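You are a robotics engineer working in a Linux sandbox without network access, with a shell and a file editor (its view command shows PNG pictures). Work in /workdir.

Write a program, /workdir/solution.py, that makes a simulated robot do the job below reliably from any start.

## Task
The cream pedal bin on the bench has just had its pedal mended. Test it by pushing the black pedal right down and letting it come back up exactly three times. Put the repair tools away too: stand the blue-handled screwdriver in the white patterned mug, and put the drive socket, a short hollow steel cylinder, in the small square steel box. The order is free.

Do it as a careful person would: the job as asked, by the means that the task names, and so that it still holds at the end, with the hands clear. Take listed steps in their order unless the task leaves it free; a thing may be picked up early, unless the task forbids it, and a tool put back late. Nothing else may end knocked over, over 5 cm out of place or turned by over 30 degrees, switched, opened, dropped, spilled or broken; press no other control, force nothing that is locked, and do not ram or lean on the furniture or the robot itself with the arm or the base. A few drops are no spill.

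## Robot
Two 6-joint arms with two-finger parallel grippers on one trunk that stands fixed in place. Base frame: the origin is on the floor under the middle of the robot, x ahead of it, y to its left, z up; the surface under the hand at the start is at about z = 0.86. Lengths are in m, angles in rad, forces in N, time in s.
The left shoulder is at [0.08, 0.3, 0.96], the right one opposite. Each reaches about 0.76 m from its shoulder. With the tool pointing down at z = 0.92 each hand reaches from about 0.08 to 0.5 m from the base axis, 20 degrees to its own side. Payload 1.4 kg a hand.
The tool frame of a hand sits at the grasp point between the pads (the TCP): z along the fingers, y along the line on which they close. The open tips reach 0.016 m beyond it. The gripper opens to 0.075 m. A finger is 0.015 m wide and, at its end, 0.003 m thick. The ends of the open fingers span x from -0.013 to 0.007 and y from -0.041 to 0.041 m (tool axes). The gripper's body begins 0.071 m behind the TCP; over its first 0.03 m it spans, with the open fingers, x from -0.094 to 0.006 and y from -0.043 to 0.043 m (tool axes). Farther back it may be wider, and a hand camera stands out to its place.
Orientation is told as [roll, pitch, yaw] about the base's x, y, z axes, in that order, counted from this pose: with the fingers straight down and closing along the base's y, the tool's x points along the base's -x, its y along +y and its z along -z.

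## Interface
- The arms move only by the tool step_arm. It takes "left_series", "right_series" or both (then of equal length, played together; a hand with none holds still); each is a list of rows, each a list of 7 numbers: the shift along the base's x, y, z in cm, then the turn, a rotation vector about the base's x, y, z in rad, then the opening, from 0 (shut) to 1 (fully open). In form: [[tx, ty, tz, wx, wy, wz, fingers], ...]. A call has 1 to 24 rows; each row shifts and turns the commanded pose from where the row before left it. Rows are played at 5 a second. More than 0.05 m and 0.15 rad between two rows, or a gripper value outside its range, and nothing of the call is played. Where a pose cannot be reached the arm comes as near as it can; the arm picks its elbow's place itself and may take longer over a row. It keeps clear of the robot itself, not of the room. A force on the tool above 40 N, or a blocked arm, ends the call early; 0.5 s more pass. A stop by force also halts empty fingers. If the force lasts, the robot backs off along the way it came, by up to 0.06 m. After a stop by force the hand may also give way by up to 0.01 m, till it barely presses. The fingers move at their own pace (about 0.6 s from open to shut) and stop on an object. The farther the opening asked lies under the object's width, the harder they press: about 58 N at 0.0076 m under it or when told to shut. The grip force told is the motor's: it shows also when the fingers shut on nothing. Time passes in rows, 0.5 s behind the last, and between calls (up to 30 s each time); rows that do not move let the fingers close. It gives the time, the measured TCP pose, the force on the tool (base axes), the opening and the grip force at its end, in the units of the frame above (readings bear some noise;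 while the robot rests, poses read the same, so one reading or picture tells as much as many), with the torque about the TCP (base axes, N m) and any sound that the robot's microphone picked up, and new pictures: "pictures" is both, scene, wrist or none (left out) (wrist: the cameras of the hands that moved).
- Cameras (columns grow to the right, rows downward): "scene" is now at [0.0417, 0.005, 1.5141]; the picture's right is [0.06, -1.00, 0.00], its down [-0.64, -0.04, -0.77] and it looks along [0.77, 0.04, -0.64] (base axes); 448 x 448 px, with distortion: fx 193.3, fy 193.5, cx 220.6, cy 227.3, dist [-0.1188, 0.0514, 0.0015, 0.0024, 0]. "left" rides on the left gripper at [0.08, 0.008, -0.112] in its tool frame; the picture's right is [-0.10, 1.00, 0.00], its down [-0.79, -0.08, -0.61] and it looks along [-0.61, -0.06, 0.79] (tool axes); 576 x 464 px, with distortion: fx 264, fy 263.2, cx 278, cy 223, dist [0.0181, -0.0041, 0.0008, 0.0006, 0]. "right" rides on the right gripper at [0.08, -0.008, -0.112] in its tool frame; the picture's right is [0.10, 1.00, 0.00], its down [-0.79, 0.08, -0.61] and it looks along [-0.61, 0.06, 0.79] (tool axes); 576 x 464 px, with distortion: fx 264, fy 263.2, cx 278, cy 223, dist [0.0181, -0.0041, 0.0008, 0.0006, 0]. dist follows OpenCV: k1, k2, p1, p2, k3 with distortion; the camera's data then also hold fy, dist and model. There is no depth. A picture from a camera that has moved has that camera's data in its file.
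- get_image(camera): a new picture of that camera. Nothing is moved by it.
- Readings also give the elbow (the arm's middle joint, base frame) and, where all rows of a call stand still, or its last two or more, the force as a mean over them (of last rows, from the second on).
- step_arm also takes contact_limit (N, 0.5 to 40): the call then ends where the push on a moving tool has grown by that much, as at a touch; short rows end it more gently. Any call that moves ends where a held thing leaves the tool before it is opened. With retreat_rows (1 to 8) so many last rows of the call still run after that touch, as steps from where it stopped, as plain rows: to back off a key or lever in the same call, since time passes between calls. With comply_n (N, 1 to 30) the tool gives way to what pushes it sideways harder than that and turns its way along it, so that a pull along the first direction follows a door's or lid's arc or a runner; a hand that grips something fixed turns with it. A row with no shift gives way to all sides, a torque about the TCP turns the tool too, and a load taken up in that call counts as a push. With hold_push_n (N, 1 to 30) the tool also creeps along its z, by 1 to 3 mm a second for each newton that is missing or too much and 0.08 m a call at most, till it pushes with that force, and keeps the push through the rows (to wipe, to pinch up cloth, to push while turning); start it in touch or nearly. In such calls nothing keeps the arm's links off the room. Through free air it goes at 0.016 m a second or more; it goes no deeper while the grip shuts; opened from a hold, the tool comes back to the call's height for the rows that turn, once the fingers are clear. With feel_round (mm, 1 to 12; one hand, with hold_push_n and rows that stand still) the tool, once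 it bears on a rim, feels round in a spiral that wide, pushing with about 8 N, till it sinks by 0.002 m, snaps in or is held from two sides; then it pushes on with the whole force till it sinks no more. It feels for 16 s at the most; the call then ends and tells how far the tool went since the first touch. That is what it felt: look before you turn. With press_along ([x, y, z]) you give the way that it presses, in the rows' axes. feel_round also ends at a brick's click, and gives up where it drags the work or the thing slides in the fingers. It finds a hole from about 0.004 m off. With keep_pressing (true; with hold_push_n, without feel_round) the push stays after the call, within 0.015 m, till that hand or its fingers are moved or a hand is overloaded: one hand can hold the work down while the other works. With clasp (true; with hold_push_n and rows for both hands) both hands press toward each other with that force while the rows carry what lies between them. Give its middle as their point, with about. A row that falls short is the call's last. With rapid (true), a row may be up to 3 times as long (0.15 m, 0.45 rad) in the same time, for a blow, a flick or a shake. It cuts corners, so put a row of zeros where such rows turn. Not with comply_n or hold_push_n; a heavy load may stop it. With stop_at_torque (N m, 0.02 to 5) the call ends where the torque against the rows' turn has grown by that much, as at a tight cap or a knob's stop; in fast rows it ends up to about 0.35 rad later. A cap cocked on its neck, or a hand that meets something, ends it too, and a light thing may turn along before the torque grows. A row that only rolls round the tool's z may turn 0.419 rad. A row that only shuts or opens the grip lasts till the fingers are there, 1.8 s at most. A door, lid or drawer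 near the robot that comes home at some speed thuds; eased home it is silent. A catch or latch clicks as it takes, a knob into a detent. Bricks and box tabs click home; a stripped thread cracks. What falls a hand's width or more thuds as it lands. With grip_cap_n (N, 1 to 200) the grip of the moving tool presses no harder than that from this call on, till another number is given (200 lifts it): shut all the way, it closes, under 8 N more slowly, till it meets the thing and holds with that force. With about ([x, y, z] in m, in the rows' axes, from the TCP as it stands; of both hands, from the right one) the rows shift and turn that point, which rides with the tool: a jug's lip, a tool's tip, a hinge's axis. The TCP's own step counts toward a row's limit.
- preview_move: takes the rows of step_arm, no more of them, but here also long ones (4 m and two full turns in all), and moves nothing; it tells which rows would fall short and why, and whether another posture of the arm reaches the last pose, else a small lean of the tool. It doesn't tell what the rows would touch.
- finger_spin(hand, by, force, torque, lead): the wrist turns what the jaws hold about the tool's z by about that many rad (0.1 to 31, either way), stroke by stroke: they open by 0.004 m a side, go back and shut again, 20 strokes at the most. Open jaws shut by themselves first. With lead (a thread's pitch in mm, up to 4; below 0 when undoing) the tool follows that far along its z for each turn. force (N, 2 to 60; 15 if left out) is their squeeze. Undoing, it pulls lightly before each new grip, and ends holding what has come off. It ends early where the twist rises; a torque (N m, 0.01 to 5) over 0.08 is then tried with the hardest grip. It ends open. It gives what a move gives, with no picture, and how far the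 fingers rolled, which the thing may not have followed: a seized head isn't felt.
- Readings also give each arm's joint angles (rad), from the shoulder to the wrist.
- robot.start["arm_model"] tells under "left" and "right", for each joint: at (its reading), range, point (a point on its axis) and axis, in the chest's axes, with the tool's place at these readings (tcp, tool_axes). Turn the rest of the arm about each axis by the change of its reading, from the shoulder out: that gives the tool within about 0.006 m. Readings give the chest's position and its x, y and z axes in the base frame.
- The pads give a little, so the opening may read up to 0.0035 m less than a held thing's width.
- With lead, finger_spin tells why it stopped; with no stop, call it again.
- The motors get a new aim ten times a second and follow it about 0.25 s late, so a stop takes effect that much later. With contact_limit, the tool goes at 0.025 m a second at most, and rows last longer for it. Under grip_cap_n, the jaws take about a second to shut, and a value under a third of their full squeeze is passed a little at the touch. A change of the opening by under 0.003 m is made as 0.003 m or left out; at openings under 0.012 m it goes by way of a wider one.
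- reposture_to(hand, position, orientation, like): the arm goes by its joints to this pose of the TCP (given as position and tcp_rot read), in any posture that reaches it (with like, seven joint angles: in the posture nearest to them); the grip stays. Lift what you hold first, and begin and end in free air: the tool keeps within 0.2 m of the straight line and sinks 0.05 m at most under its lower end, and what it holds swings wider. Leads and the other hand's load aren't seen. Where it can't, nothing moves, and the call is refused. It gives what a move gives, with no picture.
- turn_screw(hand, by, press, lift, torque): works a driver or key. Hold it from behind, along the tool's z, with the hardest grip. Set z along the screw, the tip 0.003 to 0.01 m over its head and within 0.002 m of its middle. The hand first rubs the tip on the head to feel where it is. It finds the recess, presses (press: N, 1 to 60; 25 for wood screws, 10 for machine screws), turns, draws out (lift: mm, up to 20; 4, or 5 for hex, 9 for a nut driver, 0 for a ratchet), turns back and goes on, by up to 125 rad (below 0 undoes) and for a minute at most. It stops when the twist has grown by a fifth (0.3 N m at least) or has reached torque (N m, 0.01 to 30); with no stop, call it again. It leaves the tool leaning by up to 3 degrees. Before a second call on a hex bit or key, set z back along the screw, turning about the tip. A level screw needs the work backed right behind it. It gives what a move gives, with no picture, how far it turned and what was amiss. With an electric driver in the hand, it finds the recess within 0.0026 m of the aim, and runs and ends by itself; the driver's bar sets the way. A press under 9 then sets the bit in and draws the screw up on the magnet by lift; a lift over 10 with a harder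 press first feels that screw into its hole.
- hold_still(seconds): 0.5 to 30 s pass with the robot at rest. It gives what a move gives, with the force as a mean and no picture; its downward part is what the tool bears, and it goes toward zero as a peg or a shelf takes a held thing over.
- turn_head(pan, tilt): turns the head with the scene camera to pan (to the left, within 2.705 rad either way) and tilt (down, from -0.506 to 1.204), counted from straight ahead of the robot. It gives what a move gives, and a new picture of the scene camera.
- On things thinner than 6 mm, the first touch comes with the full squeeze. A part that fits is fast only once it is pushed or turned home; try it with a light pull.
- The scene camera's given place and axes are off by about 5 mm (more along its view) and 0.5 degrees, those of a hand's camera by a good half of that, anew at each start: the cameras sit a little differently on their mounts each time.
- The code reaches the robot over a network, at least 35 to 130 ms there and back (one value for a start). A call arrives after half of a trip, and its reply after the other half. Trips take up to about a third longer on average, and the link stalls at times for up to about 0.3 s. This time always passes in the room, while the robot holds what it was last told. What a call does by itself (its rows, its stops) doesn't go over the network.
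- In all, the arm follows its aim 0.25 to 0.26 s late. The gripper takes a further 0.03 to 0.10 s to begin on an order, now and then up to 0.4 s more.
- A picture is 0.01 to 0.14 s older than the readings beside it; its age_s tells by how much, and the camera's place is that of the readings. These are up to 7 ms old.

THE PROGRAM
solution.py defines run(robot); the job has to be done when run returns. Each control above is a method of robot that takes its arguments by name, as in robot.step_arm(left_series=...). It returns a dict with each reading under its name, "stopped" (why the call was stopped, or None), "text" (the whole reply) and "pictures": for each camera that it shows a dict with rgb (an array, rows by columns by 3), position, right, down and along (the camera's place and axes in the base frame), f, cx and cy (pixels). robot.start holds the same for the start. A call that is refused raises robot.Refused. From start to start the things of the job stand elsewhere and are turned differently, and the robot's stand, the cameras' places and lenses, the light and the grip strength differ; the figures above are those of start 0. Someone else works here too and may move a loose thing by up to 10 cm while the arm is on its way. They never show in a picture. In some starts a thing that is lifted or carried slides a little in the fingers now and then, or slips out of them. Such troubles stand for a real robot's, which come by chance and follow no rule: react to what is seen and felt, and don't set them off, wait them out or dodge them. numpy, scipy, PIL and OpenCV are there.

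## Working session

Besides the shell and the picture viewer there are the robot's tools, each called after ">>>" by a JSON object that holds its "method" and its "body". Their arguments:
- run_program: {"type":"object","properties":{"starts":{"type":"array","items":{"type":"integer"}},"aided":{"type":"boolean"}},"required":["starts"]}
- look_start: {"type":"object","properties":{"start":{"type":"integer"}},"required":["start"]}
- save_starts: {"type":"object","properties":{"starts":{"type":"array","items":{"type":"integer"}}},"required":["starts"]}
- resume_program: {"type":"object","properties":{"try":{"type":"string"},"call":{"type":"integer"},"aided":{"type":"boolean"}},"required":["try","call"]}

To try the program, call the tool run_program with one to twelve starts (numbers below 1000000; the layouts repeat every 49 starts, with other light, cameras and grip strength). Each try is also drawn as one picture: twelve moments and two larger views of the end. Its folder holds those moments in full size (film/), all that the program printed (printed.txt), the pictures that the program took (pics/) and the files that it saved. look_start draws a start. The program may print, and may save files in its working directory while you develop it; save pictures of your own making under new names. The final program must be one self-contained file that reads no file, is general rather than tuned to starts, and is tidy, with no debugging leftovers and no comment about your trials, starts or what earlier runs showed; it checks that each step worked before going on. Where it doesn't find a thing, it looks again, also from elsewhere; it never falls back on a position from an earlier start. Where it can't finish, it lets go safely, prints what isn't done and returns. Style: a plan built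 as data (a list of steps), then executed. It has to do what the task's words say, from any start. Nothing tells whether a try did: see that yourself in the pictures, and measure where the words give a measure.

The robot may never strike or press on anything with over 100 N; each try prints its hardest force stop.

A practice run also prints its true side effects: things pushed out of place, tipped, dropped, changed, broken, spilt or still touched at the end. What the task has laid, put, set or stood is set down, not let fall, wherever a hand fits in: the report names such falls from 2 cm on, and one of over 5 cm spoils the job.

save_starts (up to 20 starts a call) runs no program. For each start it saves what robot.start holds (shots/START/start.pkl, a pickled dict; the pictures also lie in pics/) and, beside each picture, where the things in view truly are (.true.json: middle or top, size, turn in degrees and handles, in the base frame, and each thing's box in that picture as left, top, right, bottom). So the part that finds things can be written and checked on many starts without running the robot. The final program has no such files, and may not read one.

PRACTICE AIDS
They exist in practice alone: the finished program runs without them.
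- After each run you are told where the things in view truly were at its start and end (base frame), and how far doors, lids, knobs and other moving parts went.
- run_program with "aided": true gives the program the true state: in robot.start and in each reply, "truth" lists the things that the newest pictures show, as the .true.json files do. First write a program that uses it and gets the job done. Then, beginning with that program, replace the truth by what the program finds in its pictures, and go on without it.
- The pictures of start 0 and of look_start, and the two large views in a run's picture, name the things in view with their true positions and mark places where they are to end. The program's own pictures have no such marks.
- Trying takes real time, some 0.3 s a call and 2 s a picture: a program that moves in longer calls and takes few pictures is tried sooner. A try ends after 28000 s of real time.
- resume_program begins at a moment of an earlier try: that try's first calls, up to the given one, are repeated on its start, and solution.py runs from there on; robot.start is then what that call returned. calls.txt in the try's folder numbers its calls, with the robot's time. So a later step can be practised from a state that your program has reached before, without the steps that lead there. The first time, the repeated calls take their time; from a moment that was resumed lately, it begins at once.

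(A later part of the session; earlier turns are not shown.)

>>> {"method": "run_program", "body": {"starts": [34,83,132,22,71,30,46,95], "aided": true}}

```text
start 34: the program ran to its end; ended at 13 s after 12 calls; force stops 0; side effects: bin pedal is still touched; picture: runs/012_start34/film.png
truly, at the start (base frame, m): pedal middle [0.527, -0.05, 0.899], turned to -0.0 degrees (shut 0.0, open 6.0); 70 mm blue screwdriver middle [0.457, 0.072, 0.873], turned -90.0 degrees; 19 mm drive socket middle [0.425, -0.127, 0.875], turned 61.0 degrees; steel back box top [0.487, -0.249, 0.863], turned 92.0 degrees; steel back box middle [0.487, -0.249, 0.872], turned 92.0 degrees; patterned mug middle [0.591, 0.323, 0.913], turned 66.0 degrees; voltage pen middle [0.588, -0.388, 0.87], turned 85.0 degrees; stud finder middle [0.51, 0.57, 0.874], turned -80.0 degrees; pedal bin middle [0.677, -0.05, 1.032], turned -90.0 degrees
truly, at the end (base frame, m): pedal middle [0.528, -0.05, 0.871], turned to 6.5 degrees (shut 0.0, open 6.0); 70 mm blue screwdriver middle [0.457, 0.072, 0.873], turned -90.0 degrees; site mug top [0.584, 0.306, 0.866], turned 66.0 degrees; 19 mm drive socket middle [0.425, -0.127, 0.875], turned 61.0 degrees; patterned mug middle [0.591, 0.323, 0.913], turned 66.0 degrees; pedal bin middle [0.677, -0.05, 1.032], turned -90.0 degrees; stud finder middle [0.51, 0.57, 0.874], turned -80.0 degrees; voltage pen middle [0.588, -0.388, 0.87], turned 85.0 degrees
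truly, parts that move: pedal turns from 0 (shut) to 6 (open) degrees: -0 at the start, -0 to 6.5 on the way, 6.5 at the end; pedal bin lid turns from 0 (shut) to 94 (open) degrees: -0 at the start, -0 to 15.1 on the way, 15.1 at the end
F2 z0.9306 Fz2.0 a-0.0 |F4 z0.9159 Fz2.2 a-0.0 |F6 z0.9142 Fz10.3 a0.0 |F9 z0.9129 Fz13.3 a0.1 |F11 z0.9108 Fz13.4 a0.5 |F13 z0.9057 Fz15.3 a1.4 |F15 z0.8934 Fz13.9 a3.9 click|F17 z0.8761 Fz13.8 a6.5 |None

start 83: the program ran to its end; ended at 13 s after 12 calls; force stops 0; side effects: bin pedal is still touched; picture: runs/012_start83/film.png
truly, at the start (base frame, m): pedal middle [0.527, -0.05, 0.899], turned to -0.0 degrees (shut 0.0, open 6.0); 70 mm blue screwdriver middle [0.457, 0.072, 0.873], turned -90.0 degrees; 19 mm drive socket middle [0.425, -0.127, 0.875], turned 61.0 degrees; steel back box top [0.487, -0.249, 0.863], turned 92.0 degrees; steel back box middle [0.487, -0.249, 0.872], turned 92.0 degrees; patterned mug middle [0.591, 0.323, 0.913], turned 66.0 degrees; voltage pen middle [0.588, -0.388, 0.87], turned 85.0 degrees; stud finder middle [0.51, 0.57, 0.874], turned -80.0 degrees; pedal bin middle [0.677, -0.05, 1.032], turned -90.0 degrees
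truly, at the end (base frame, m): pedal middle [0.528, -0.05, 0.871], turned to 6.5 degrees (shut 0.0, open 6.0); 70 mm blue screwdriver middle [0.457, 0.072, 0.873], turned -90.0 degrees; 19 mm drive socket middle [0.425, -0.127, 0.875], turned 61.0 degrees; patterned mug middle [0.591, 0.323, 0.913], turned 66.0 degrees; pedal bin middle [0.677, -0.05, 1.032], turned -90.0 degrees; stud finder middle [0.51, 0.57, 0.874], turned -80.0 degrees; voltage pen middle [0.588, -0.388, 0.87], turned 85.0 degrees
truly, parts that move: pedal turns from 0 (shut) to 6 (open) degrees: -0 at the start, -0 to 6.5 on the way, 6.5 at the end; pedal bin lid turns from 0 (shut) to 94 (open) degrees: -0 at the start, -0 to 30.5 on the way, 30.5 at the end
F2 z0.926 Fz0.2 a-0.0 |F4 z0.917 Fz4.3 a0.0 |F6 z0.9161 Fz11.2 a0.0 |F9 z0.9153 Fz12.2 a0.0 |F11 z0.9138 Fz12.5 a0.2 |F13 z0.9095 Fz13.0 a1.0 |F15 z0.9006 Fz13.3 a2.9 |F17 z0.8785 Fz11.6 a6.5 click|None

start 132: the program ran to its end; ended at 14 s after 12 calls; force stops 0; side effects: none; picture: runs/012_start132/film.png
truly, at the start (base frame, m): pedal middle [0.527, -0.05, 0.899], turned to -0.0 degrees (shut 0.0, open 6.0); 70 mm blue screwdriver middle [0.457, 0.072, 0.873], turned -90.0 degrees; 19 mm drive socket middle [0.425, -0.127, 0.875], turned 61.0 degrees; steel back box top [0.487, -0.249, 0.863], turned 92.0 degrees; steel back box middle [0.487, -0.249, 0.872], turned 92.0 degrees; patterned mug middle [0.591, 0.323, 0.913], turned 66.0 degrees; voltage pen middle [0.588, -0.388, 0.87], turned 85.0 degrees; stud finder middle [0.51, 0.57, 0.874], turned -80.0 degrees; pedal bin middle [0.677, -0.05, 1.032], turned -90.0 degrees
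truly, at the end (base frame, m): pedal middle [0.528, -0.05, 0.874], turned to 5.8 degrees (shut 0.0, open 6.0); 70 mm blue screwdriver middle [0.457, 0.072, 0.873], turned -90.0 degrees; site mug top [0.584, 0.306, 0.866], turned 66.0 degrees; 19 mm drive socket middle [0.425, -0.127, 0.875], turned 61.0 degrees; patterned mug middle [0.591, 0.323, 0.913], turned 66.0 degrees; pedal bin middle [0.677, -0.05, 1.032], turned -90.0 degrees; stud finder middle [0.51, 0.57, 0.874], turned -80.0 degrees; voltage pen middle [0.588, -0.388, 0.87], turned 85.0 degrees
truly, parts that move: pedal turns from 0 (shut) to 6 (open) degrees: -0 at the start, -0 to 5.8 on the way, 5.8 at the end; pedal bin lid turns from 0 (shut) to 94 (open) degrees: -0 at the start, -0 to 23.6 on the way, 23.6 at the end
F2 z0.9279 Fz0.8 a-0.0 |F4 z0.9174 Fz2.5 a0.0 |F6 z0.9161 Fz7.8 a0.0 |F9 z0.9156 Fz12.1 a0.0 |F11 z0.9146 Fz13.2 a0.1 |F13 z0.9109 Fz14.7 a0.7 |F15 z0.9037 Fz14.4 a2.3 |F17 z0.8806 Fz11.0 a5.6 click|None

start 22: the program ran to its end; ended at 16 s after 15 calls; force stops 1, the hardest at 45 N; side effects: none; picture: runs/012_start22/film.png
truly, at the start (base frame, m): pedal middle [0.55, 0.089, 0.899], turned to -0.0 degrees (shut 0.0, open 6.0); 70 mm blue screwdriver middle [0.451, 0.249, 0.873], turned 82.0 degrees; site mug top [0.632, 0.331, 0.866], turned 129.0 degrees; 19 mm drive socket middle [0.378, 0.05, 0.875], turned -136.0 degrees; steel back box top [0.469, -0.038, 0.863], turned 73.0 degrees; voltage pen middle [0.611, -0.249, 0.87], turned 85.0 degrees; patterned mug middle [0.62, 0.345, 0.913], turned 129.0 degrees; steel back box middle [0.469, -0.038, 0.872], turned 73.0 degrees; stud finder middle [0.46, 0.57, 0.874], turned -80.0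 degrees; pedal bin middle [0.7, 0.089, 1.032], turned -90.0 degrees
truly, at the end (base frame, m): pedal middle [0.55, 0.089, 0.899], turned to -0.0 degrees (shut 0.0, open 6.0); 70 mm blue screwdriver middle [0.451, 0.249, 0.873], turned 82.0 degrees; site mug top [0.632, 0.331, 0.866], turned 129.0 degrees; 19 mm drive socket middle [0.378, 0.05, 0.875], turned -136.0 degrees; steel back box top [0.469, -0.038, 0.863], turned 73.0 degrees; steel back box middle [0.469, -0.038, 0.872], turned 73.0 degrees; pedal bin middle [0.7, 0.089, 1.032], turned -90.0 degrees; voltage pen switch middle [0.606, -0.302, 0.884], turned to -0.0 degrees (shut 0.0, open 40.0); voltage pen middle [0.611, -0.249, 0.87], turned 85.0 degrees; patterned mug middle [0.62, 0.345, 0.913], turned 129.0 degrees; pedal bin lid middle [0.699, 0.089, 1.223], turned to -0.0 degrees (shut 0.0, open 94.0)
truly, parts that move: pedal turns from 0 (shut) to 6 (open) degrees: -0 at the start, -0 to 5 on the way, -0 at the end; pedal bin lid turns from 0 (shut) to 94 (open) degrees: -0 at the start, -0 to 22.6 on the way, -0 at the end; voltage pen switch turns from 0 (shut) to 40 (open) degrees: -0 at the start, -0 to -0 on the way, -0 at the end
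F2 z0.9285 Fz1.4 a-0.0 |F4 z0.911 Fz1.7 a-0.0 |F6 z0.905 Fz9.7 a0.0 |F9 z0.9025 Fz13.1 a0.4 |F11 z0.8998 Fz12.7 a0.8 |F13 z0.8934 Fz14.0 a2.2 |F15 z0.8762 Fz10.1 a5.0 click|F17 z0.864 Fz20.6 a-0.0 |F19 z0.8583 Fz26.0 a-0.0 thud|F21 z0.8574 Fz31.8 a-0.0 |F23 z0.8665 Fz1.0 a-0.0 |stopped in row 2 (left hand): the force on the tool passed its limit at 45 N (the readings are from after the stop); the commanded pose is now the measured one

start 71: the program ran to its end; ended at 15 s after 14 calls; force stops 1, the hardest at 45 N; side effects: none; picture: runs/012_start71/film.png
truly, at the start (base frame, m): pedal middle [0.55, 0.089, 0.899], turned to -0.0 degrees (shut 0.0, open 6.0); 70 mm blue screwdriver middle [0.451, 0.249, 0.873], turned 82.0 degrees; 19 mm drive socket middle [0.378, 0.05, 0.875], turned -136.0 degrees; steel back box top [0.469, -0.038, 0.863], turned 73.0 degrees; voltage pen middle [0.611, -0.249, 0.87], turned 85.0 degrees; patterned mug middle [0.62, 0.345, 0.913], turned 129.0 degrees; steel back box middle [0.469, -0.038, 0.872], turned 73.0 degrees; stud finder middle [0.46, 0.57, 0.874], turned -80.0 degrees; pedal bin middle [0.7, 0.089, 1.032], turned -90.0 degrees
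truly, at the end (base frame, m): pedal middle [0.55, 0.089, 0.899], turned to -0.0 degrees (shut 0.0, open 6.0); 70 mm blue screwdriver middle [0.451, 0.249, 0.873], turned 82.0 degrees; 19 mm drive socket middle [0.378, 0.05, 0.875], turned -136.0 degrees; steel back box top [0.469, -0.038, 0.863], turned 73.0 degrees; steel back box middle [0.469, -0.038, 0.872], turned 73.0 degrees; pedal bin middle [0.7, 0.089, 1.032], turned -90.0 degrees; voltage pen switch middle [0.606, -0.302, 0.884], turned to -0.0 degrees (shut 0.0, open 40.0); voltage pen middle [0.611, -0.249, 0.87], turned 85.0 degrees; patterned mug middle [0.62, 0.345, 0.913], turned 129.0 degrees; pedal bin lid middle [0.699, 0.089, 1.223], turned to -0.0 degrees (shut 0.0, open 94.0)
truly, parts that move: pedal turns from 0 (shut) to 6 (open) degrees: -0 at the start, -0 to 2.1 on the way, -0 at the end; pedal bin lid turns from 0 (shut) to 94 (open) degrees: -0 at the start, -0 to 22 on the way, -0 at the end; voltage pen switch turns from 0 (shut) to 40 (open) degrees: -0 at the start, -0 to -0 on the way, -0 at the end
F2 z0.9288 Fz0.2 a-0.0 |F4 z0.9122 Fz-0.1 a-0.0 |F6 z0.9038 Fz8.0 a0.0 |F9 z0.9013 Fz12.5 a0.3 |F11 z0.899 Fz14.2 a0.6 |F13 z0.8914 Fz14.2 a2.1 |F15 z0.8647 Fz13.2 a-0.0 click|F17 z0.859 Fz25.3 a-0.0 thud|F19 z0.8582 Fz30.2 a-0.0 |F21 z0.867 Fz2.7 a-0.0 |stopped in row 2 (left hand): the force on the tool passed its limit at 45 N (the readings are from after the stop); the commanded pose is now the measured one

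start 30: the program ran to its end; ended at 13 s after 11 calls; force stops 0; side effects: none; picture: runs/012_start30/film.png
truly, at the start (base frame, m): pedal middle [0.559, 0.05, 0.899], turned to -0.0 degrees (shut 0.0, open 6.0); 70 mm blue screwdriver middle [0.448, 0.214, 0.873], turned -142.0 degrees; 19 mm drive socket middle [0.424, -0.037, 0.875], turned 86.0 degrees; steel back box top [0.512, -0.151, 0.863], turned -24.0 degrees; steel back box middle [0.512, -0.151, 0.872], turned -24.0 degrees; voltage pen middle [0.62, -0.288, 0.87], turned 85.0 degrees; patterned mug middle [0.697, 0.277, 0.913], turned 18.0 degrees; pedal bin middle [0.709, 0.05, 1.032], turned -90.0 degrees
truly, at the end (base frame, m): pedal middle [0.559, 0.05, 0.899], turned to -0.0 degrees (shut 0.0, open 6.0); 70 mm blue screwdriver middle [0.448, 0.214, 0.873], turned -142.0 degrees; 19 mm drive socket middle [0.424, -0.037, 0.875], turned 86.0 degrees; steel back box top [0.512, -0.151, 0.863], turned -24.0 degrees; pedal bin middle [0.709, 0.05, 1.032], turned -90.0 degrees; steel back box middle [0.512, -0.151, 0.872], turned -24.0 degrees; voltage pen switch middle [0.615, -0.341, 0.884], turned to -0.0 degrees (shut 0.0, open 40.0); voltage pen middle [0.62, -0.288, 0.87], turned 85.0 degrees; patterned mug middle [0.697, 0.277, 0.913], turned 18.0 degrees; pedal bin lid middle [0.708, 0.05, 1.223], turned to -0.0 degrees (shut 0.0, open 94.0)
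truly, parts that move: pedal turns from 0 (shut) to 6 (open) degrees: -0 at the start, -0 to -0 on the way, -0 at the end; pedal bin lid turns from 0 (shut) to 94 (open) degrees: -0 at the start, -0 to -0 on the way, -0 at the end; voltage pen switch turns from 0 (shut) to 40 (open) degrees: -0 at the start, -0 to -0 on the way, -0 at the end
F2 z0.9267 Fz0.6 a-0.0 |F4 z0.917 Fz2.2 a0.0 |F6 z0.9162 Fz5.2 a0.0 |F9 z0.9149 Fz7.1 a0.0 |F11 z0.9142 Fz9.1 a0.0 |F13 z0.9136 Fz7.9 a0.0 |F15 z0.9201 Fz0.2 a-0.0 |stopped in row 2 (left hand): the arm was blocked (hand on something outside); the commanded pose is now the measured one

start 46: the program ran to its end; ended at 16 s after 13 calls; force stops 0; side effects: bin pedal is still touched; picture: runs/012_start46/film.png
truly, at the start (base frame, m): pedal middle [0.55, 0.092, 0.899], turned to -0.0 degrees (shut 0.0, open 6.0); 70 mm blue screwdriver middle [0.451, 0.291, 0.873], turned -77.0 degrees; 19 mm drive socket middle [0.501, 0.07, 0.875], turned 53.0 degrees; steel back box top [0.463, -0.194, 0.863], turned 93.0 degrees; steel back box middle [0.463, -0.194, 0.872], turned 93.0 degrees; patterned mug middle [0.557, 0.452, 0.913], turned 9.0 degrees; voltage pen middle [0.611, -0.246, 0.87], turned 85.0 degrees; pedal bin middle [0.7, 0.092, 1.032], turned -90.0 degrees
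truly, at the end (base frame, m): pedal middle [0.55, 0.092, 0.899], turned to 0.0 degrees (shut 0.0, open 6.0); 70 mm blue screwdriver middle [0.451, 0.291, 0.873], turned -77.0 degrees; 19 mm drive socket middle [0.501, 0.07, 0.875], turned 53.0 degrees; steel back box top [0.463, -0.194, 0.863], turned 93.0 degrees; steel back box middle [0.463, -0.194, 0.872], turned 93.0 degrees; pedal bin middle [0.7, 0.092, 1.032], turned -90.0 degrees; voltage pen switch middle [0.606, -0.299, 0.884], turned to -0.0 degrees (shut 0.0, open 40.0); voltage pen middle [0.611, -0.246, 0.87], turned 85.0 degrees; pedal bin lid middle [0.699, 0.092, 1.223], turned to -0.0 degrees (shut 0.0, open 94.0); patterned mug middle [0.557, 0.452, 0.913], turned 9.0 degrees
truly, parts that move: pedal turns from 0 (shut) to 6 (open) degrees: -0 at the start, -0 to -0 on the way, 0 at the end; pedal bin lid turns from 0 (shut) to 94 (open) degrees: -0 at the start, -0 to -0 on the way, -0 at the end; voltage pen switch turns from 0 (shut) to 40 (open) degrees: -0 at the start, -0 to -0 on the way, -0 at the end
F2 z0.9382 Fz1.4 a0.0 |F4 z0.9376 Fz2.0 a0.0 |F6 z0.9368 Fz3.6 a0.0 |F9 z0.9356 Fz7.0 a0.0 |F11 z0.9345 Fz7.6 a0.0 |F13 z0.9341 Fz11.4 a0.0 |F15 z0.9326 Fz12.9 a0.0 |F17 z0.9318 Fz13.5 a0.0 |F19 z0.9404 Fz1.0 a-0.0 |stopped in row 2 (left hand): the arm was blocked (hand on something outside); the commanded pose is now the measured one

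start 95: the program ran to its end; ended at 15 s after 14 calls; force stops 0; side effects: bin pedal is still touched; picture: runs/012_start95/film.png
truly, at the start (base frame, m): pedal middle [0.55, 0.092, 0.899], turned to -0.0 degrees (shut 0.0, open 6.0); 70 mm blue screwdriver middle [0.45, 0.291, 0.873], turned -77.0 degrees; site mug top [0.539, 0.449, 0.866], turned 9.0 degrees; 19 mm drive socket middle [0.501, 0.07, 0.875], turned 53.0 degrees; steel back box top [0.463, -0.194, 0.863], turned 93.0 degrees; steel back box middle [0.463, -0.194, 0.872], turned 93.0 degrees; patterned mug middle [0.557, 0.452, 0.913], turned 9.0 degrees; voltage pen middle [0.611, -0.246, 0.87], turned 85.0 degrees; pedal bin middle [0.7, 0.092, 1.032], turned -90.0 degrees
truly, at the end (base frame, m): pedal middle [0.55, 0.092, 0.899], turned to 0.0 degrees (shut 0.0, open 6.0); 70 mm blue screwdriver middle [0.45, 0.291, 0.873], turned -77.0 degrees; 19 mm drive socket middle [0.501, 0.07, 0.875], turned 53.0 degrees; steel back box top [0.463, -0.194, 0.863], turned 93.0 degrees; steel back box middle [0.463, -0.194, 0.872], turned 93.0 degrees; pedal bin middle [0.7, 0.092, 1.032], turned -90.0 degrees; voltage pen switch middle [0.606, -0.299, 0.884], turned to -0.0 degrees (shut 0.0, open 40.0); voltage pen middle [0.611, -0.246, 0.87], turned 85.0 degrees; pedal bin lid middle [0.699, 0.092, 1.223], turned to -0.0 degrees (shut 0.0, open 94.0); patterned mug middle [0.557, 0.452, 0.913], turned 9.0 degrees
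truly, parts that move: pedal turns from 0 (shut) to 6 (open) degrees: -0 at the start, -0 to 0.1 on the way, 0 at the end; pedal bin lid turns from 0 (shut) to 94 (open) degrees: -0 at the start, -0 to 1.4 on the way, -0 at the end; voltage pen switch turns from 0 (shut) to 40 (open) degrees: -0 at the start, -0 to -0 on the way, -0 at the end
F2 z0.938 Fz0.5 a0.0 |F4 z0.9375 Fz2.6 a0.0 |F6 z0.9368 Fz5.3 a0.0 |F9 z0.9353 Fz6.9 a0.0 |F11 z0.9349 Fz10.0 a0.0 |F13 z0.9341 Fz9.9 a0.0 |F15 z0.9328 Fz11.2 a0.0 |F17 z0.9318 Fz13.6 a0.0 |F19 z0.9301 Fz13.7 a0.1 |F21 z0.9389 Fz3.9 a0.0 thud|stopped in row 2 (left hand): the arm was blocked (hand on something outside); the commanded pose is now the measured one
```

```bash
cd /workdir; ls; wc -l *.py; cat kin.py; cat cam.py
```

```text
__pycache__
bench0.pkl
cam.py
dev.py
dump.py
dump2.py
gmask.pkl
gt.py
kin.py
map0.pkl
mkmap.py
mkmap2.py
pics
reg.py
runs
sheet.py
shots
solution.py
start0
tr.py
viz
vz.py
   32 cam.py
   53 dev.py
   12 dump.py
   11 dump2.py
   83 gt.py
   64 kin.py
   25 mkmap.py
   34 mkmap2.py
   34 reg.py
   16 sheet.py
   26 solution.py
    5 tr.py
   13 vz.py
  408 total
import numpy as np
from scipy.spatial.transform import Rotation as Rot
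DOWN=np.diag([-1.,1.,-1.])
def rot(v): return Rot.from_rotvec(v).as_matrix()
def rvec(R): return Rot.from_matrix(R).as_rotvec()
def R_of(rpy): return Rot.from_euler('xyz',rpy).as_matrix()@DOWN
def rpy_of(R): return Rot.from_matrix(R@DOWN).as_euler('xyz')
def poe(model,q,chest=np.array([0,0,0.96])):
    R=np.eye(3);t=np.zeros(3);pts=[];axs=[]
    for a,p,q0,qq in zip(model['axis'],model['point'],model['at'],q):
        a=np.array(a);p=np.array(p)
        pts.append(R@p+t+chest);axs.append(R@a)
        if np.linalg.norm(a)<.5: continue
        r=rot(a/np.linalg.norm(a)*(qq-q0))
        t=R@(p-r@p)+t;R=R@r
    return R@np.array(model['tcp'])+t+chest,R@np.array(model['tool_axes']).T,np.array(pts),np.array(axs)

# closed form model; q = 6 angles in the right arm's sense (left mirrors 1,5,6)
UP,FA,FB,L45,TZ,TX=0.264,0.245,0.06,0.074,0.1663,0.044
FORE=np.hypot(FA,FB);FANG=np.arctan2(FB,FA)
LO=np.array([-2.583,-1.5359,0.0349,-1.5359,0.0349,-2.0595]);HI=np.array([3.019,2.0595,3.0543,1.5359,3.1067,2.0595])
def base(h): return np.array([0.06,0.3 if h=='left' else -0.3,0.96])
def sgn(h): return -1. if h=='left' else 1.
def fk(h,q):
    s=sgn(h);q=np.asarray(q,float)
    a=s*q[0];u=np.array([np.cos(a),np.sin(a),0]);n=np.array([-np.sin(a),np.cos(a),0]);Z=np.array([0,0,1.])
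    d=lambda ang: np.sin(ang)*u+np.cos(ang)*Z
    sh=base(h)+0.02*u;el=sh+UP*d(q[1]);j4=el+FORE*d(q[1]+q[2]-FANG)
    e=d(q[1]+q[2]+q[3]);up=d(q[1]+q[2]+q[3]-np.pi/2)
    w=j4+L45*e
    b=-s*(q[4]-np.pi/2)
    z=np.cos(b)*e+np.sin(b)*n;y0=-np.sin(b)*e+np.cos(b)*n;x0=-up
    c=s*q[5]
    x=np.cos(c)*x0+np.sin(c)*y0;y=-np.sin(c)*x0+np.cos(c)*y0
    return w+TZ*z+TX*x,np.stack([x,y,z],1),np.array([sh,el,j4,w])
def ik(h,p,R):
    """vectorised; returns q (...,6) and margin (...): least distance to a joint limit"""
    s=sgn(h);p=np.asarray(p,float);R=np.asarray(R,float)
    x,z=R[...,0],R[...,2]
    w=p-TZ*z-TX*x-base(h)
    a=np.arctan2(w[...,1],w[...,0]);o=np.zeros_like(a)
    u=np.stack([np.cos(a),np.sin(a),o],-1);n=np.stack([-np.sin(a),np.cos(a),o],-1)
    zu,zn,zz=(z*u).sum(-1),(z*n).sum(-1),z[...,2]
    b=np.arcsin(np.clip(zn,-1,1));ph=np.arctan2(zu,zz);ph=np.where(ph<-np.pi/2,ph+2*np.pi,ph)
    r=(w*u).sum(-1)-0.02-L45*np.sin(ph);hh=w[...,2]-L45*np.cos(ph)
    D=np.hypot(r,hh);ce=(D*D-UP*UP-FORE*FORE)/(2*UP*FORE)
    el=np.arccos(np.clip(ce,-1,1))
    q2=np.arctan2(r,hh)-np.arctan2(FORE*np.sin(el),UP+FORE*np.cos(el));q3=el+FANG;q4=ph-q2-q3
    Z=np.array([0,0,1.])
    e=np.sin(ph)[...,None]*u+np.cos(ph)[...,None]*Z;x0=np.cos(ph)[...,None]*u-np.sin(ph)[...,None]*Z
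    y0=-np.sin(b)[...,None]*e+np.cos(b)[...,None]*n
    c=np.arctan2((x*y0).sum(-1),(x*x0).sum(-1))
    q=np.stack([s*a,q2,q3,q4,np.pi/2-s*b,s*c],-1)
    m=np.minimum(q-LO,HI-q).min(-1)
    m=np.minimum(m,np.where(ce<1,el,-(D-UP-FORE)*10))
    return q,m
def q6(r,h): return np.delete(np.array(r[h+'_joint angles']),2)
def toolR(az,tilt,roll=0):
    return rot([0,0,az])@rot([0,-tilt,0])@DOWN@rot([0,0,roll])
def jac(h,q,off=np.zeros(3)):
    p,R,_=fk(h,q);p=p+R@off;J=np.zeros((6,6))
    for i in range(6):
        d=np.zeros(6);d[i]=1e-5;p2,R2,_=fk(h,q+d);J[:3,i]=(p2+R2@off-p)/1e-5;J[3:,i]=rvec(R2@R.T)/1e-5
    return J
import numpy as np,cv2
from kin import *
from scipy.optimize import least_squares
TABLE=0.86
class Cam:
    def __init__(s,pic):
        s.rgb=pic['rgb'];s.p=np.array(pic['position'],float)
        R=np.stack([pic['right'],pic['down'],pic['along']],1);u,_,v=np.linalg.svd(R);s.R=u@v
        s.f=np.array([pic['f'],pic.get('fy',pic['f'])]);s.c=np.array([pic['cx'],pic['cy']]);s.d=np.array(pic['dist'],float)
    def moved(s,x,about=None):
        import copy
        o=copy.copy(s);r=rot(x[3:]);a=s.p if about is None else about
        o.p=a+r@(s.p-a)+x[:3];o.R=r@s.R;return o
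    def distort(s,x,y):
        k1,k2,p1,p2,k3=s.d;r=x*x+y*y;g=1+r*(k1+r*(k2+r*k3))
        return x*g+2*p1*x*y+p2*(r+2*x*x),y*g+p1*(r+2*y*y)+2*p2*x*y
    def project(s,P):
        Q=(np.asarray(P)-s.p)@s.R;z=np.maximum(Q[...,2],1e-3)
        x,y=s.distort(np.clip(Q[...,0]/z,-1.7,1.7),np.clip(Q[...,1]/z,-1.7,1.7))
        return np.stack([x,y],-1)*s.f+s.c
    def ray(s,uv):
        t=(np.asarray(uv,float)-s.c)/s.f;x,y=t[...,0].copy(),t[...,1].copy()
        for _ in range(12):
            a,b=s.distort(x,y);x+=t[...,0]-a;y+=t[...,1]-b
        d=np.stack([x,y,np.ones_like(x)],-1)@s.R.T
        return d/np.linalg.norm(d,axis=-1,keepdims=True)
    def onplane(s,uv,z=TABLE):
        d=s.ray(uv);return s.p+d*((z-s.p[2])/d[...,2:3])
    def ortho(s,x0,x1,y0,y1,res,z=TABLE,img=None):
        X,Y=np.meshgrid(np.arange(x1,x0,-res),np.arange(y1,y0,-res),indexing='ij')
        P=np.stack([X,Y,X*0+z],-1);uv=s.project(P).astype(np.float32)
        return cv2.remap(s.rgb if img is None else img,uv[...,0],uv[...,1],cv2.INTER_LINEAR),P
```

```bash
cd /workdir; cat dev.py; cat solution.py; cat gt.py; cat vz.py; cat dump.py
```

```text
import pickle,time,numpy as np
from kin import *
np.set_printoptions(precision=4,suppress=True,linewidth=190)
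class Dev:
    def __init__(s,robot):
        s.robot=robot;s.r=s.S=robot.start;s.LOG=[]
        s.cmd={h:(np.array(s.S[h+'_position']),R_of(s.S[h+'_tcp_rot'])) for h in ('left','right')}
        s.grip={h:(1.0 if s.S[h+'_opening']>0.07 else 0.0) for h in ('left','right')}
    def pose(s,h): return np.array(s.r[h+'_position']),R_of(s.r[h+'_tcp_rot'])
    def truth(s,n):
        for t in s.r.get('truth',[]):
            if n in t['name'] and 'centre' in t and (n!='pedal' or t['name']=='pedal'): return t
    def go(s,h,p,R=None,pic='none',grip=None,line=False,step=4.5,tag='',extra=0,**kw):
        if grip is not None: s.grip[h]=grip
        p0,R0=s.cmd[h];R=R0 if R is None else R;p=np.array(p,float);q0=ik(h,p0,R0)[0];q1,m=ik(h,p,R)
        if m<0: print('unreach',p,m,q1);return
        n=1
        while True:
            if line: P=[(p0+(p-p0)*k/n,rot(rvec(R@R0.T)*k/n)@R0) for k in range(n+1)]
            else: P=[fk(h,q0+(q1-q0)*k/n)[:2] for k in range(n+1)];P[0]=(p0,R0)
            rows=[list((b[0]-a[0])*100)+list(rvec(b[1]@a[1].T))+[s.grip[h]] for a,b in zip(P,P[1:])]
            A=np.array(rows)
            if np.linalg.norm(A[:,:3],axis=1).max()<step and np.linalg.norm(A[:,3:6],axis=1).max()<0.14: break
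            n+=1
        rows+=[[0]*6+[s.grip[h]]]*extra;n=len(rows)
        for i in range(0,n,24):
            r=s.robot.step_arm(**{h+'_series':rows[i:i+24]},pictures=pic if i+24>=n else 'none',**kw)
            if r['stopped']: break
        s.r=r;s.cmd[h]=(p,R)
        print(len(s.LOG),tag,h,n,'t',r['t'],'p',np.array(r[h+'_position']),'dp',((np.array(r[h+'_position'])-p)*1e3).round(1),'dR',rvec(R_of(r[h+'_tcp_rot'])@R.T).round(3),'F',r[h+'_force'],'op',r[h+'_opening'],r[h+'_finger_force'],r['stopped'] or '',[l for l in r['text'].split('\n') if 'sound' in l or 'heard' in l] or '')
        s.LOG.append((h,p,R,r))
        if r['stopped']: s.cmd[h]=s.pose(h)
        return r
    def settle(s,h,p,R=None,tol=0.002,n=3,**kw):
        R=s.cmd[h][1] if R is None else R
        for i in range(n):
            e=np.array(p)-s.pose(h)[0]
            if np.linalg.norm(e)<tol: break
            s.go(h,s.cmd[h][0]+e,line=True,tag='settle',**kw)
    def pic(s,c):
        r=s.robot.get_image(camera=c);s.LOG.append((c,None,None,r));s.r=dict(s.r,**r);return r
    def park(s,h):
        k=-sgn(h);s.go(h,[0.17,k*0.47,1.05],toolR(k*1.0,0.4))
    def lift(s,h): s.go(h,s.cmd[h][0]+[0,0,0.12],rot([0,-0.25,0])@s.cmd[h][1],line=True)
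    def save(s): pickle.dump((s.S,s.LOG),open('log.pkl','wb'))
    def play(s,h,poses,pic='none',tag='',**kw):
        P=[s.cmd[h]]+list(poses)
        rows=[list((b[0]-a[0])*100)+list(rvec(b[1]@a[1].T))+[s.grip[h]] for a,b in zip(P,P[1:])]
        r=s.robot.step_arm(**{h+'_series':rows},pictures=pic,**kw);s.r=r;p,R=P[-1];s.cmd[h]=P[-1]
        print(len(s.LOG),tag,h,len(rows),'t',r['t'],'p',np.array(r[h+'_position']),'dp',((np.array(r[h+'_position'])-p)*1e3).round(1),'dR',rvec(R_of(r[h+'_tcp_rot'])@R.T).round(3),'F',r[h+'_force'],(r['stopped'] or '')[:60],r.get('heard',''))
        s.LOG.append((h,p,R,r))
        if r['stopped']: s.cmd[h]=s.pose(h)
        return r
import sys
sys.path.insert(0,'/workdir')
from dev import *
import io,contextlib
K=np.array([90,90,90,20,20,20.])
def run(robot):
    D=Dev(robot);h='right'
    ped=np.array([t for t in robot.start['truth'] if t['name']=='pedal'][0]['centre'])
    if ped[1]>0: h='left'
    az=np.arctan2(ped[1]-base(h)[1],ped[0]-0.06)
    R=toolR(az,0.9);tip=ped+[-0.012,0,0.005];p=tip-0.014*R[:,2]
    with contextlib.redirect_stdout(io.StringIO()):
        D.lift(h)
        D.go(h,p+[-0.03,0,0.06],R,grip=0)
        D.go(h,p+[0,0,0.035],R,line=True)
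        D.go(h,p+[0,0,0.015],R,line=True,step=0.6)
    def pose(F):
        q=ik(h,[p[0],p[1],D.pose(h)[0][2]],R)[0]
        return fk(h,q+jac(h,q,np.array([0,0,0.015]))[:3].T@[0,0,-F]/K)[:2]
    for F in [2,4,6,9,11,13,15,17,19,21,23,25,27]:
        with contextlib.redirect_stdout(io.StringIO()): r=D.play(h,[pose(F-1),pose(F)],pic='wrist' if F==6 else 'none')
        a=D.truth('pedal')['now']
        print(f"F{F} z{r[h+'_position'][2]} Fz{r[h+'_force'][2]} a{a} {r.get('heard','')}",end='|')
        if r['stopped'] or a>5.5: break
    print(r['stopped'])
    D.save()
"""Offline measuring tool: true camera pose from a bench map."""
from cam import *
import pickle,json,itertools
def blur(a,s): return cv2.GaussianBlur(a,(0,0),s)
B0=pickle.load(open('/workdir/bench0.pkl','rb'))
def bench(s):
    yaw,t=B0[s%49];return yaw,np.round((t-[0.012,0.005])/0.05)*0.05
def to_bench(cam,s):
    yaw,t=bench(s);return cam.moved(np.array([t[0],t[1],0,0,0,-yaw]),np.zeros(3))
def pt_bench(p,s):
    yaw,t=bench(s);return np.asarray(p)@rot([0,0,-yaw]).T+[t[0],t[1],0]
BOX=(0.30,0.90,-0.33,0.85)
def fingers_mask(pic,wrist):
    rgb=pic['rgb'];f=blur(rgb.astype(np.float32),1.0)+1
    r,g,b=f[...,0],f[...,1],f[...,2]
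    lvl=np.percentile(r,85)
    m=(r>0.3*lvl)&(r>0.97*g)&(g>0.98*b)&(r<1.8*g)
    if not wrist: m&=(r>1.06*b)&(r>0.4*lvl)
    return m
def obj_mask(cam,things,shape):
    m=np.ones(shape,np.uint8)
    for t in things:
        if 'centre' not in t: continue
        size=t.get('size');yaw=t.get('yaw',0)
        if t['name']=='pedal': size=[0.1,0.1,0.03]
        if size is None: continue
        c=np.array(list(itertools.product(np.linspace(-.5,.5,5),repeat=3)))*(np.array(size)+0.016)
        P=c@rot([0,0,np.radians(yaw)]).T+t['centre'];P=P[(P-cam.p)@cam.R[:,2]>0.02]
        if len(P)>3: cv2.fillConvexPoly(m,cv2.convexHull(np.clip(cam.project(P),-3000,3000).astype(np.int32)),0)
    return m>0
def feat(img,ok,s1,s2):
    L=np.log(img.astype(np.float32)+8)
    F=np.dstack([L[...,1],L[...,2]-L[...,0]]);return band(F,ok,s1,s2)
def band(F,ok,s1,s2):
    w=ok.astype(np.float32)[...,None].repeat(2,2)
    B=blur(F*w,s1)/(blur(w,s1)+1e-4)-blur(F*w,s2)/(blur(w,s2)+1e-4)
    return B/np.sqrt(blur(B*B*w,3*s2)/(blur(w,3*s2)+1e-4)+1e-5)
def warp(c,src,res,minsin):
    w,P=c.ortho(*BOX,res,img=src);d=P-c.p
    ok=(w[...,3]>250)&(d@c.R[:,2]>0.02)&(d[...,2]/np.linalg.norm(d,axis=-1)<-minsin)
    return w[...,:3],cv2.erode(ok.astype(np.uint8),np.ones((5,5)))>0,P,d
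def register(cam,src,F,okr,res,about,levels,minsin=0.35,x=None,prior=(0.015,0.07)):
    x=np.zeros(6) if x is None else x.copy()
    for s1,s2,n in levels:
        for it in range(n):
            c=cam.moved(x,about);w,ok,P,d=warp(c,src,res,minsin);ok&=okr
            if ok.sum()<800: return None
            ii,jj=np.nonzero(ok);sl=(slice(ii.min(),ii.max()+1),slice(jj.min(),jj.max()+1))
            w,ok,P,d=w[sl],ok[sl],P[sl],d[sl]
            A=band(F[sl],ok,s1,s2);B=feat(w,ok,s1,s2);M=(A+B)/2
            gx=-np.gradient(M,axis=0)/res;gy=-np.gradient(M,axis=1)/res
            k=ok.copy();k[1::2]=False;k[:,1::2]=False
            dd=d[k];lev=P[k]-(about+x[:3])
            V=np.concatenate([np.broadcast_to(np.eye(3),(len(dd),3,3)),np.cross(np.eye(3)[None],lev[:,None,:])],1)
            V=V-dd[:,None,:]*(V[...,2:3]/dd[:,None,2:3])
            J=(gx[k][:,:,None]*V[:,None,:,0]+gy[k][:,:,None]*V[:,None,:,1]).reshape(-1,6)
            r=(B[k]-A[k]).ravel();wt=(np.array([0.5,1])/(1+((B[k]-A[k])/0.6)**2)).ravel()/(3*s1*s1)
            pr=np.repeat(1/np.array(prior)**2,3)
            H=J.T@(J*wt[:,None])+np.diag(pr);dx=np.linalg.solve(H,J.T@(r*wt)-pr*x);x=x+1.6*dx
            if np.abs(dx[:3]).max()<3e-5: break
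    return x,np.corrcoef(A[ok].ravel(),B[ok].ravel())[0,1],ok.sum()
import os
if os.path.exists('/workdir/map0.pkl'): MAPF,MAPOK,_=pickle.load(open('/workdir/map0.pkl','rb'))
if os.path.exists('/workdir/gmask.pkl'): GM=pickle.load(open('/workdir/gmask.pkl','rb'))
def true_cam(pic,h,tcp,s,things=()):
    """returns corrected Cam (base frame), x (about tcp, base axes), ncc"""
    c=Cam(pic);wrist=h!='scene'
    m=fingers_mask(pic,wrist)&obj_mask(c,things,pic['rgb'].shape[:2])
    if wrist: m&=~GM[h]
    src=np.dstack([blur(pic['rgb'],2.0) if wrist else pic['rgb'],m.astype(np.uint8)*255])
    cb=to_bench(c,s);about=pt_bench(tcp,s)
    o=register(cb,src,MAPF,MAPOK,0.002,about,[(5,15,10),(2.5,9,10),(1.6,6,12)],0.25,prior=(0.01,0.06) if wrist else (0.02,0.01))
    if o is None: return None
    x,n,cnt=o;Rz=rot([0,0,bench(s)[0]]);x=np.r_[Rz@x[:3],Rz@x[3:]]
    return c.moved(x,np.asarray(tcp)),x,n,cnt
def all_things(s):
    T={}
    for c in ['scene','left','right']:
        for t in json.load(open(f'/workdir/shots/{s%49}/pics/000_{c}.true.json'))['things']:
            if 'centre' in t: T[t['name']]=t
    ax=np.array(T['pedal']['axis'])
    T['pedal bin']=dict(name='pedal bin',centre=np.array(T['pedal']['centre'])+0.15*np.array([-ax[1],ax[0],0])+[0,0,0.133],size=[0.25,0.25,0.345],yaw=np.degrees(bench(s)[0]))
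    return T
import numpy as np,cv2,pickle
from PIL import Image
def grid(ims,name,cols=4,scale=1,labels=None):
    out=[]
    H=max(i.shape[0] for i in ims);W=max(i.shape[1] for i in ims)
    for k,im in enumerate(ims):
        if im.ndim==2: im=np.dstack([im]*3)
        im=np.clip(im,0,255).astype(np.uint8)
        c=np.zeros((H,W,3),np.uint8);c[:im.shape[0],:im.shape[1]]=im
        c=cv2.resize(c,None,fx=scale,fy=scale,interpolation=cv2.INTER_CUBIC if scale>1 else cv2.INTER_AREA)
        cv2.putText(c,str(labels[k] if labels else k),(4,16),0,0.55,(255,0,0),2);out.append(c)
    while len(out)%cols: out.append(out[0]*0)
    Image.fromarray(np.vstack([np.hstack(out[i:i+cols]) for i in range(0,len(out),cols)])).save(name)
import json,pickle,glob
for s in range(60):
    T={}
    for c in ['scene','left','right']:
        for t in json.load(open(f'shots/{s}/pics/000_{c}.true.json'))['things']:
            if 'centre' in t: T[t['name']]=t
    d=pickle.load(open(f'shots/{s}/start.pkl','rb'))
    o=f"{s:2d} "
    for n,t in T.items():
        o+=f"| {n[-11:]} {t['centre']} {t.get('yaw','')} "
        if n=='pedal': o+=f"ax{t['axis'][:2]} so{t['shut_open']}"
    print(o)
```

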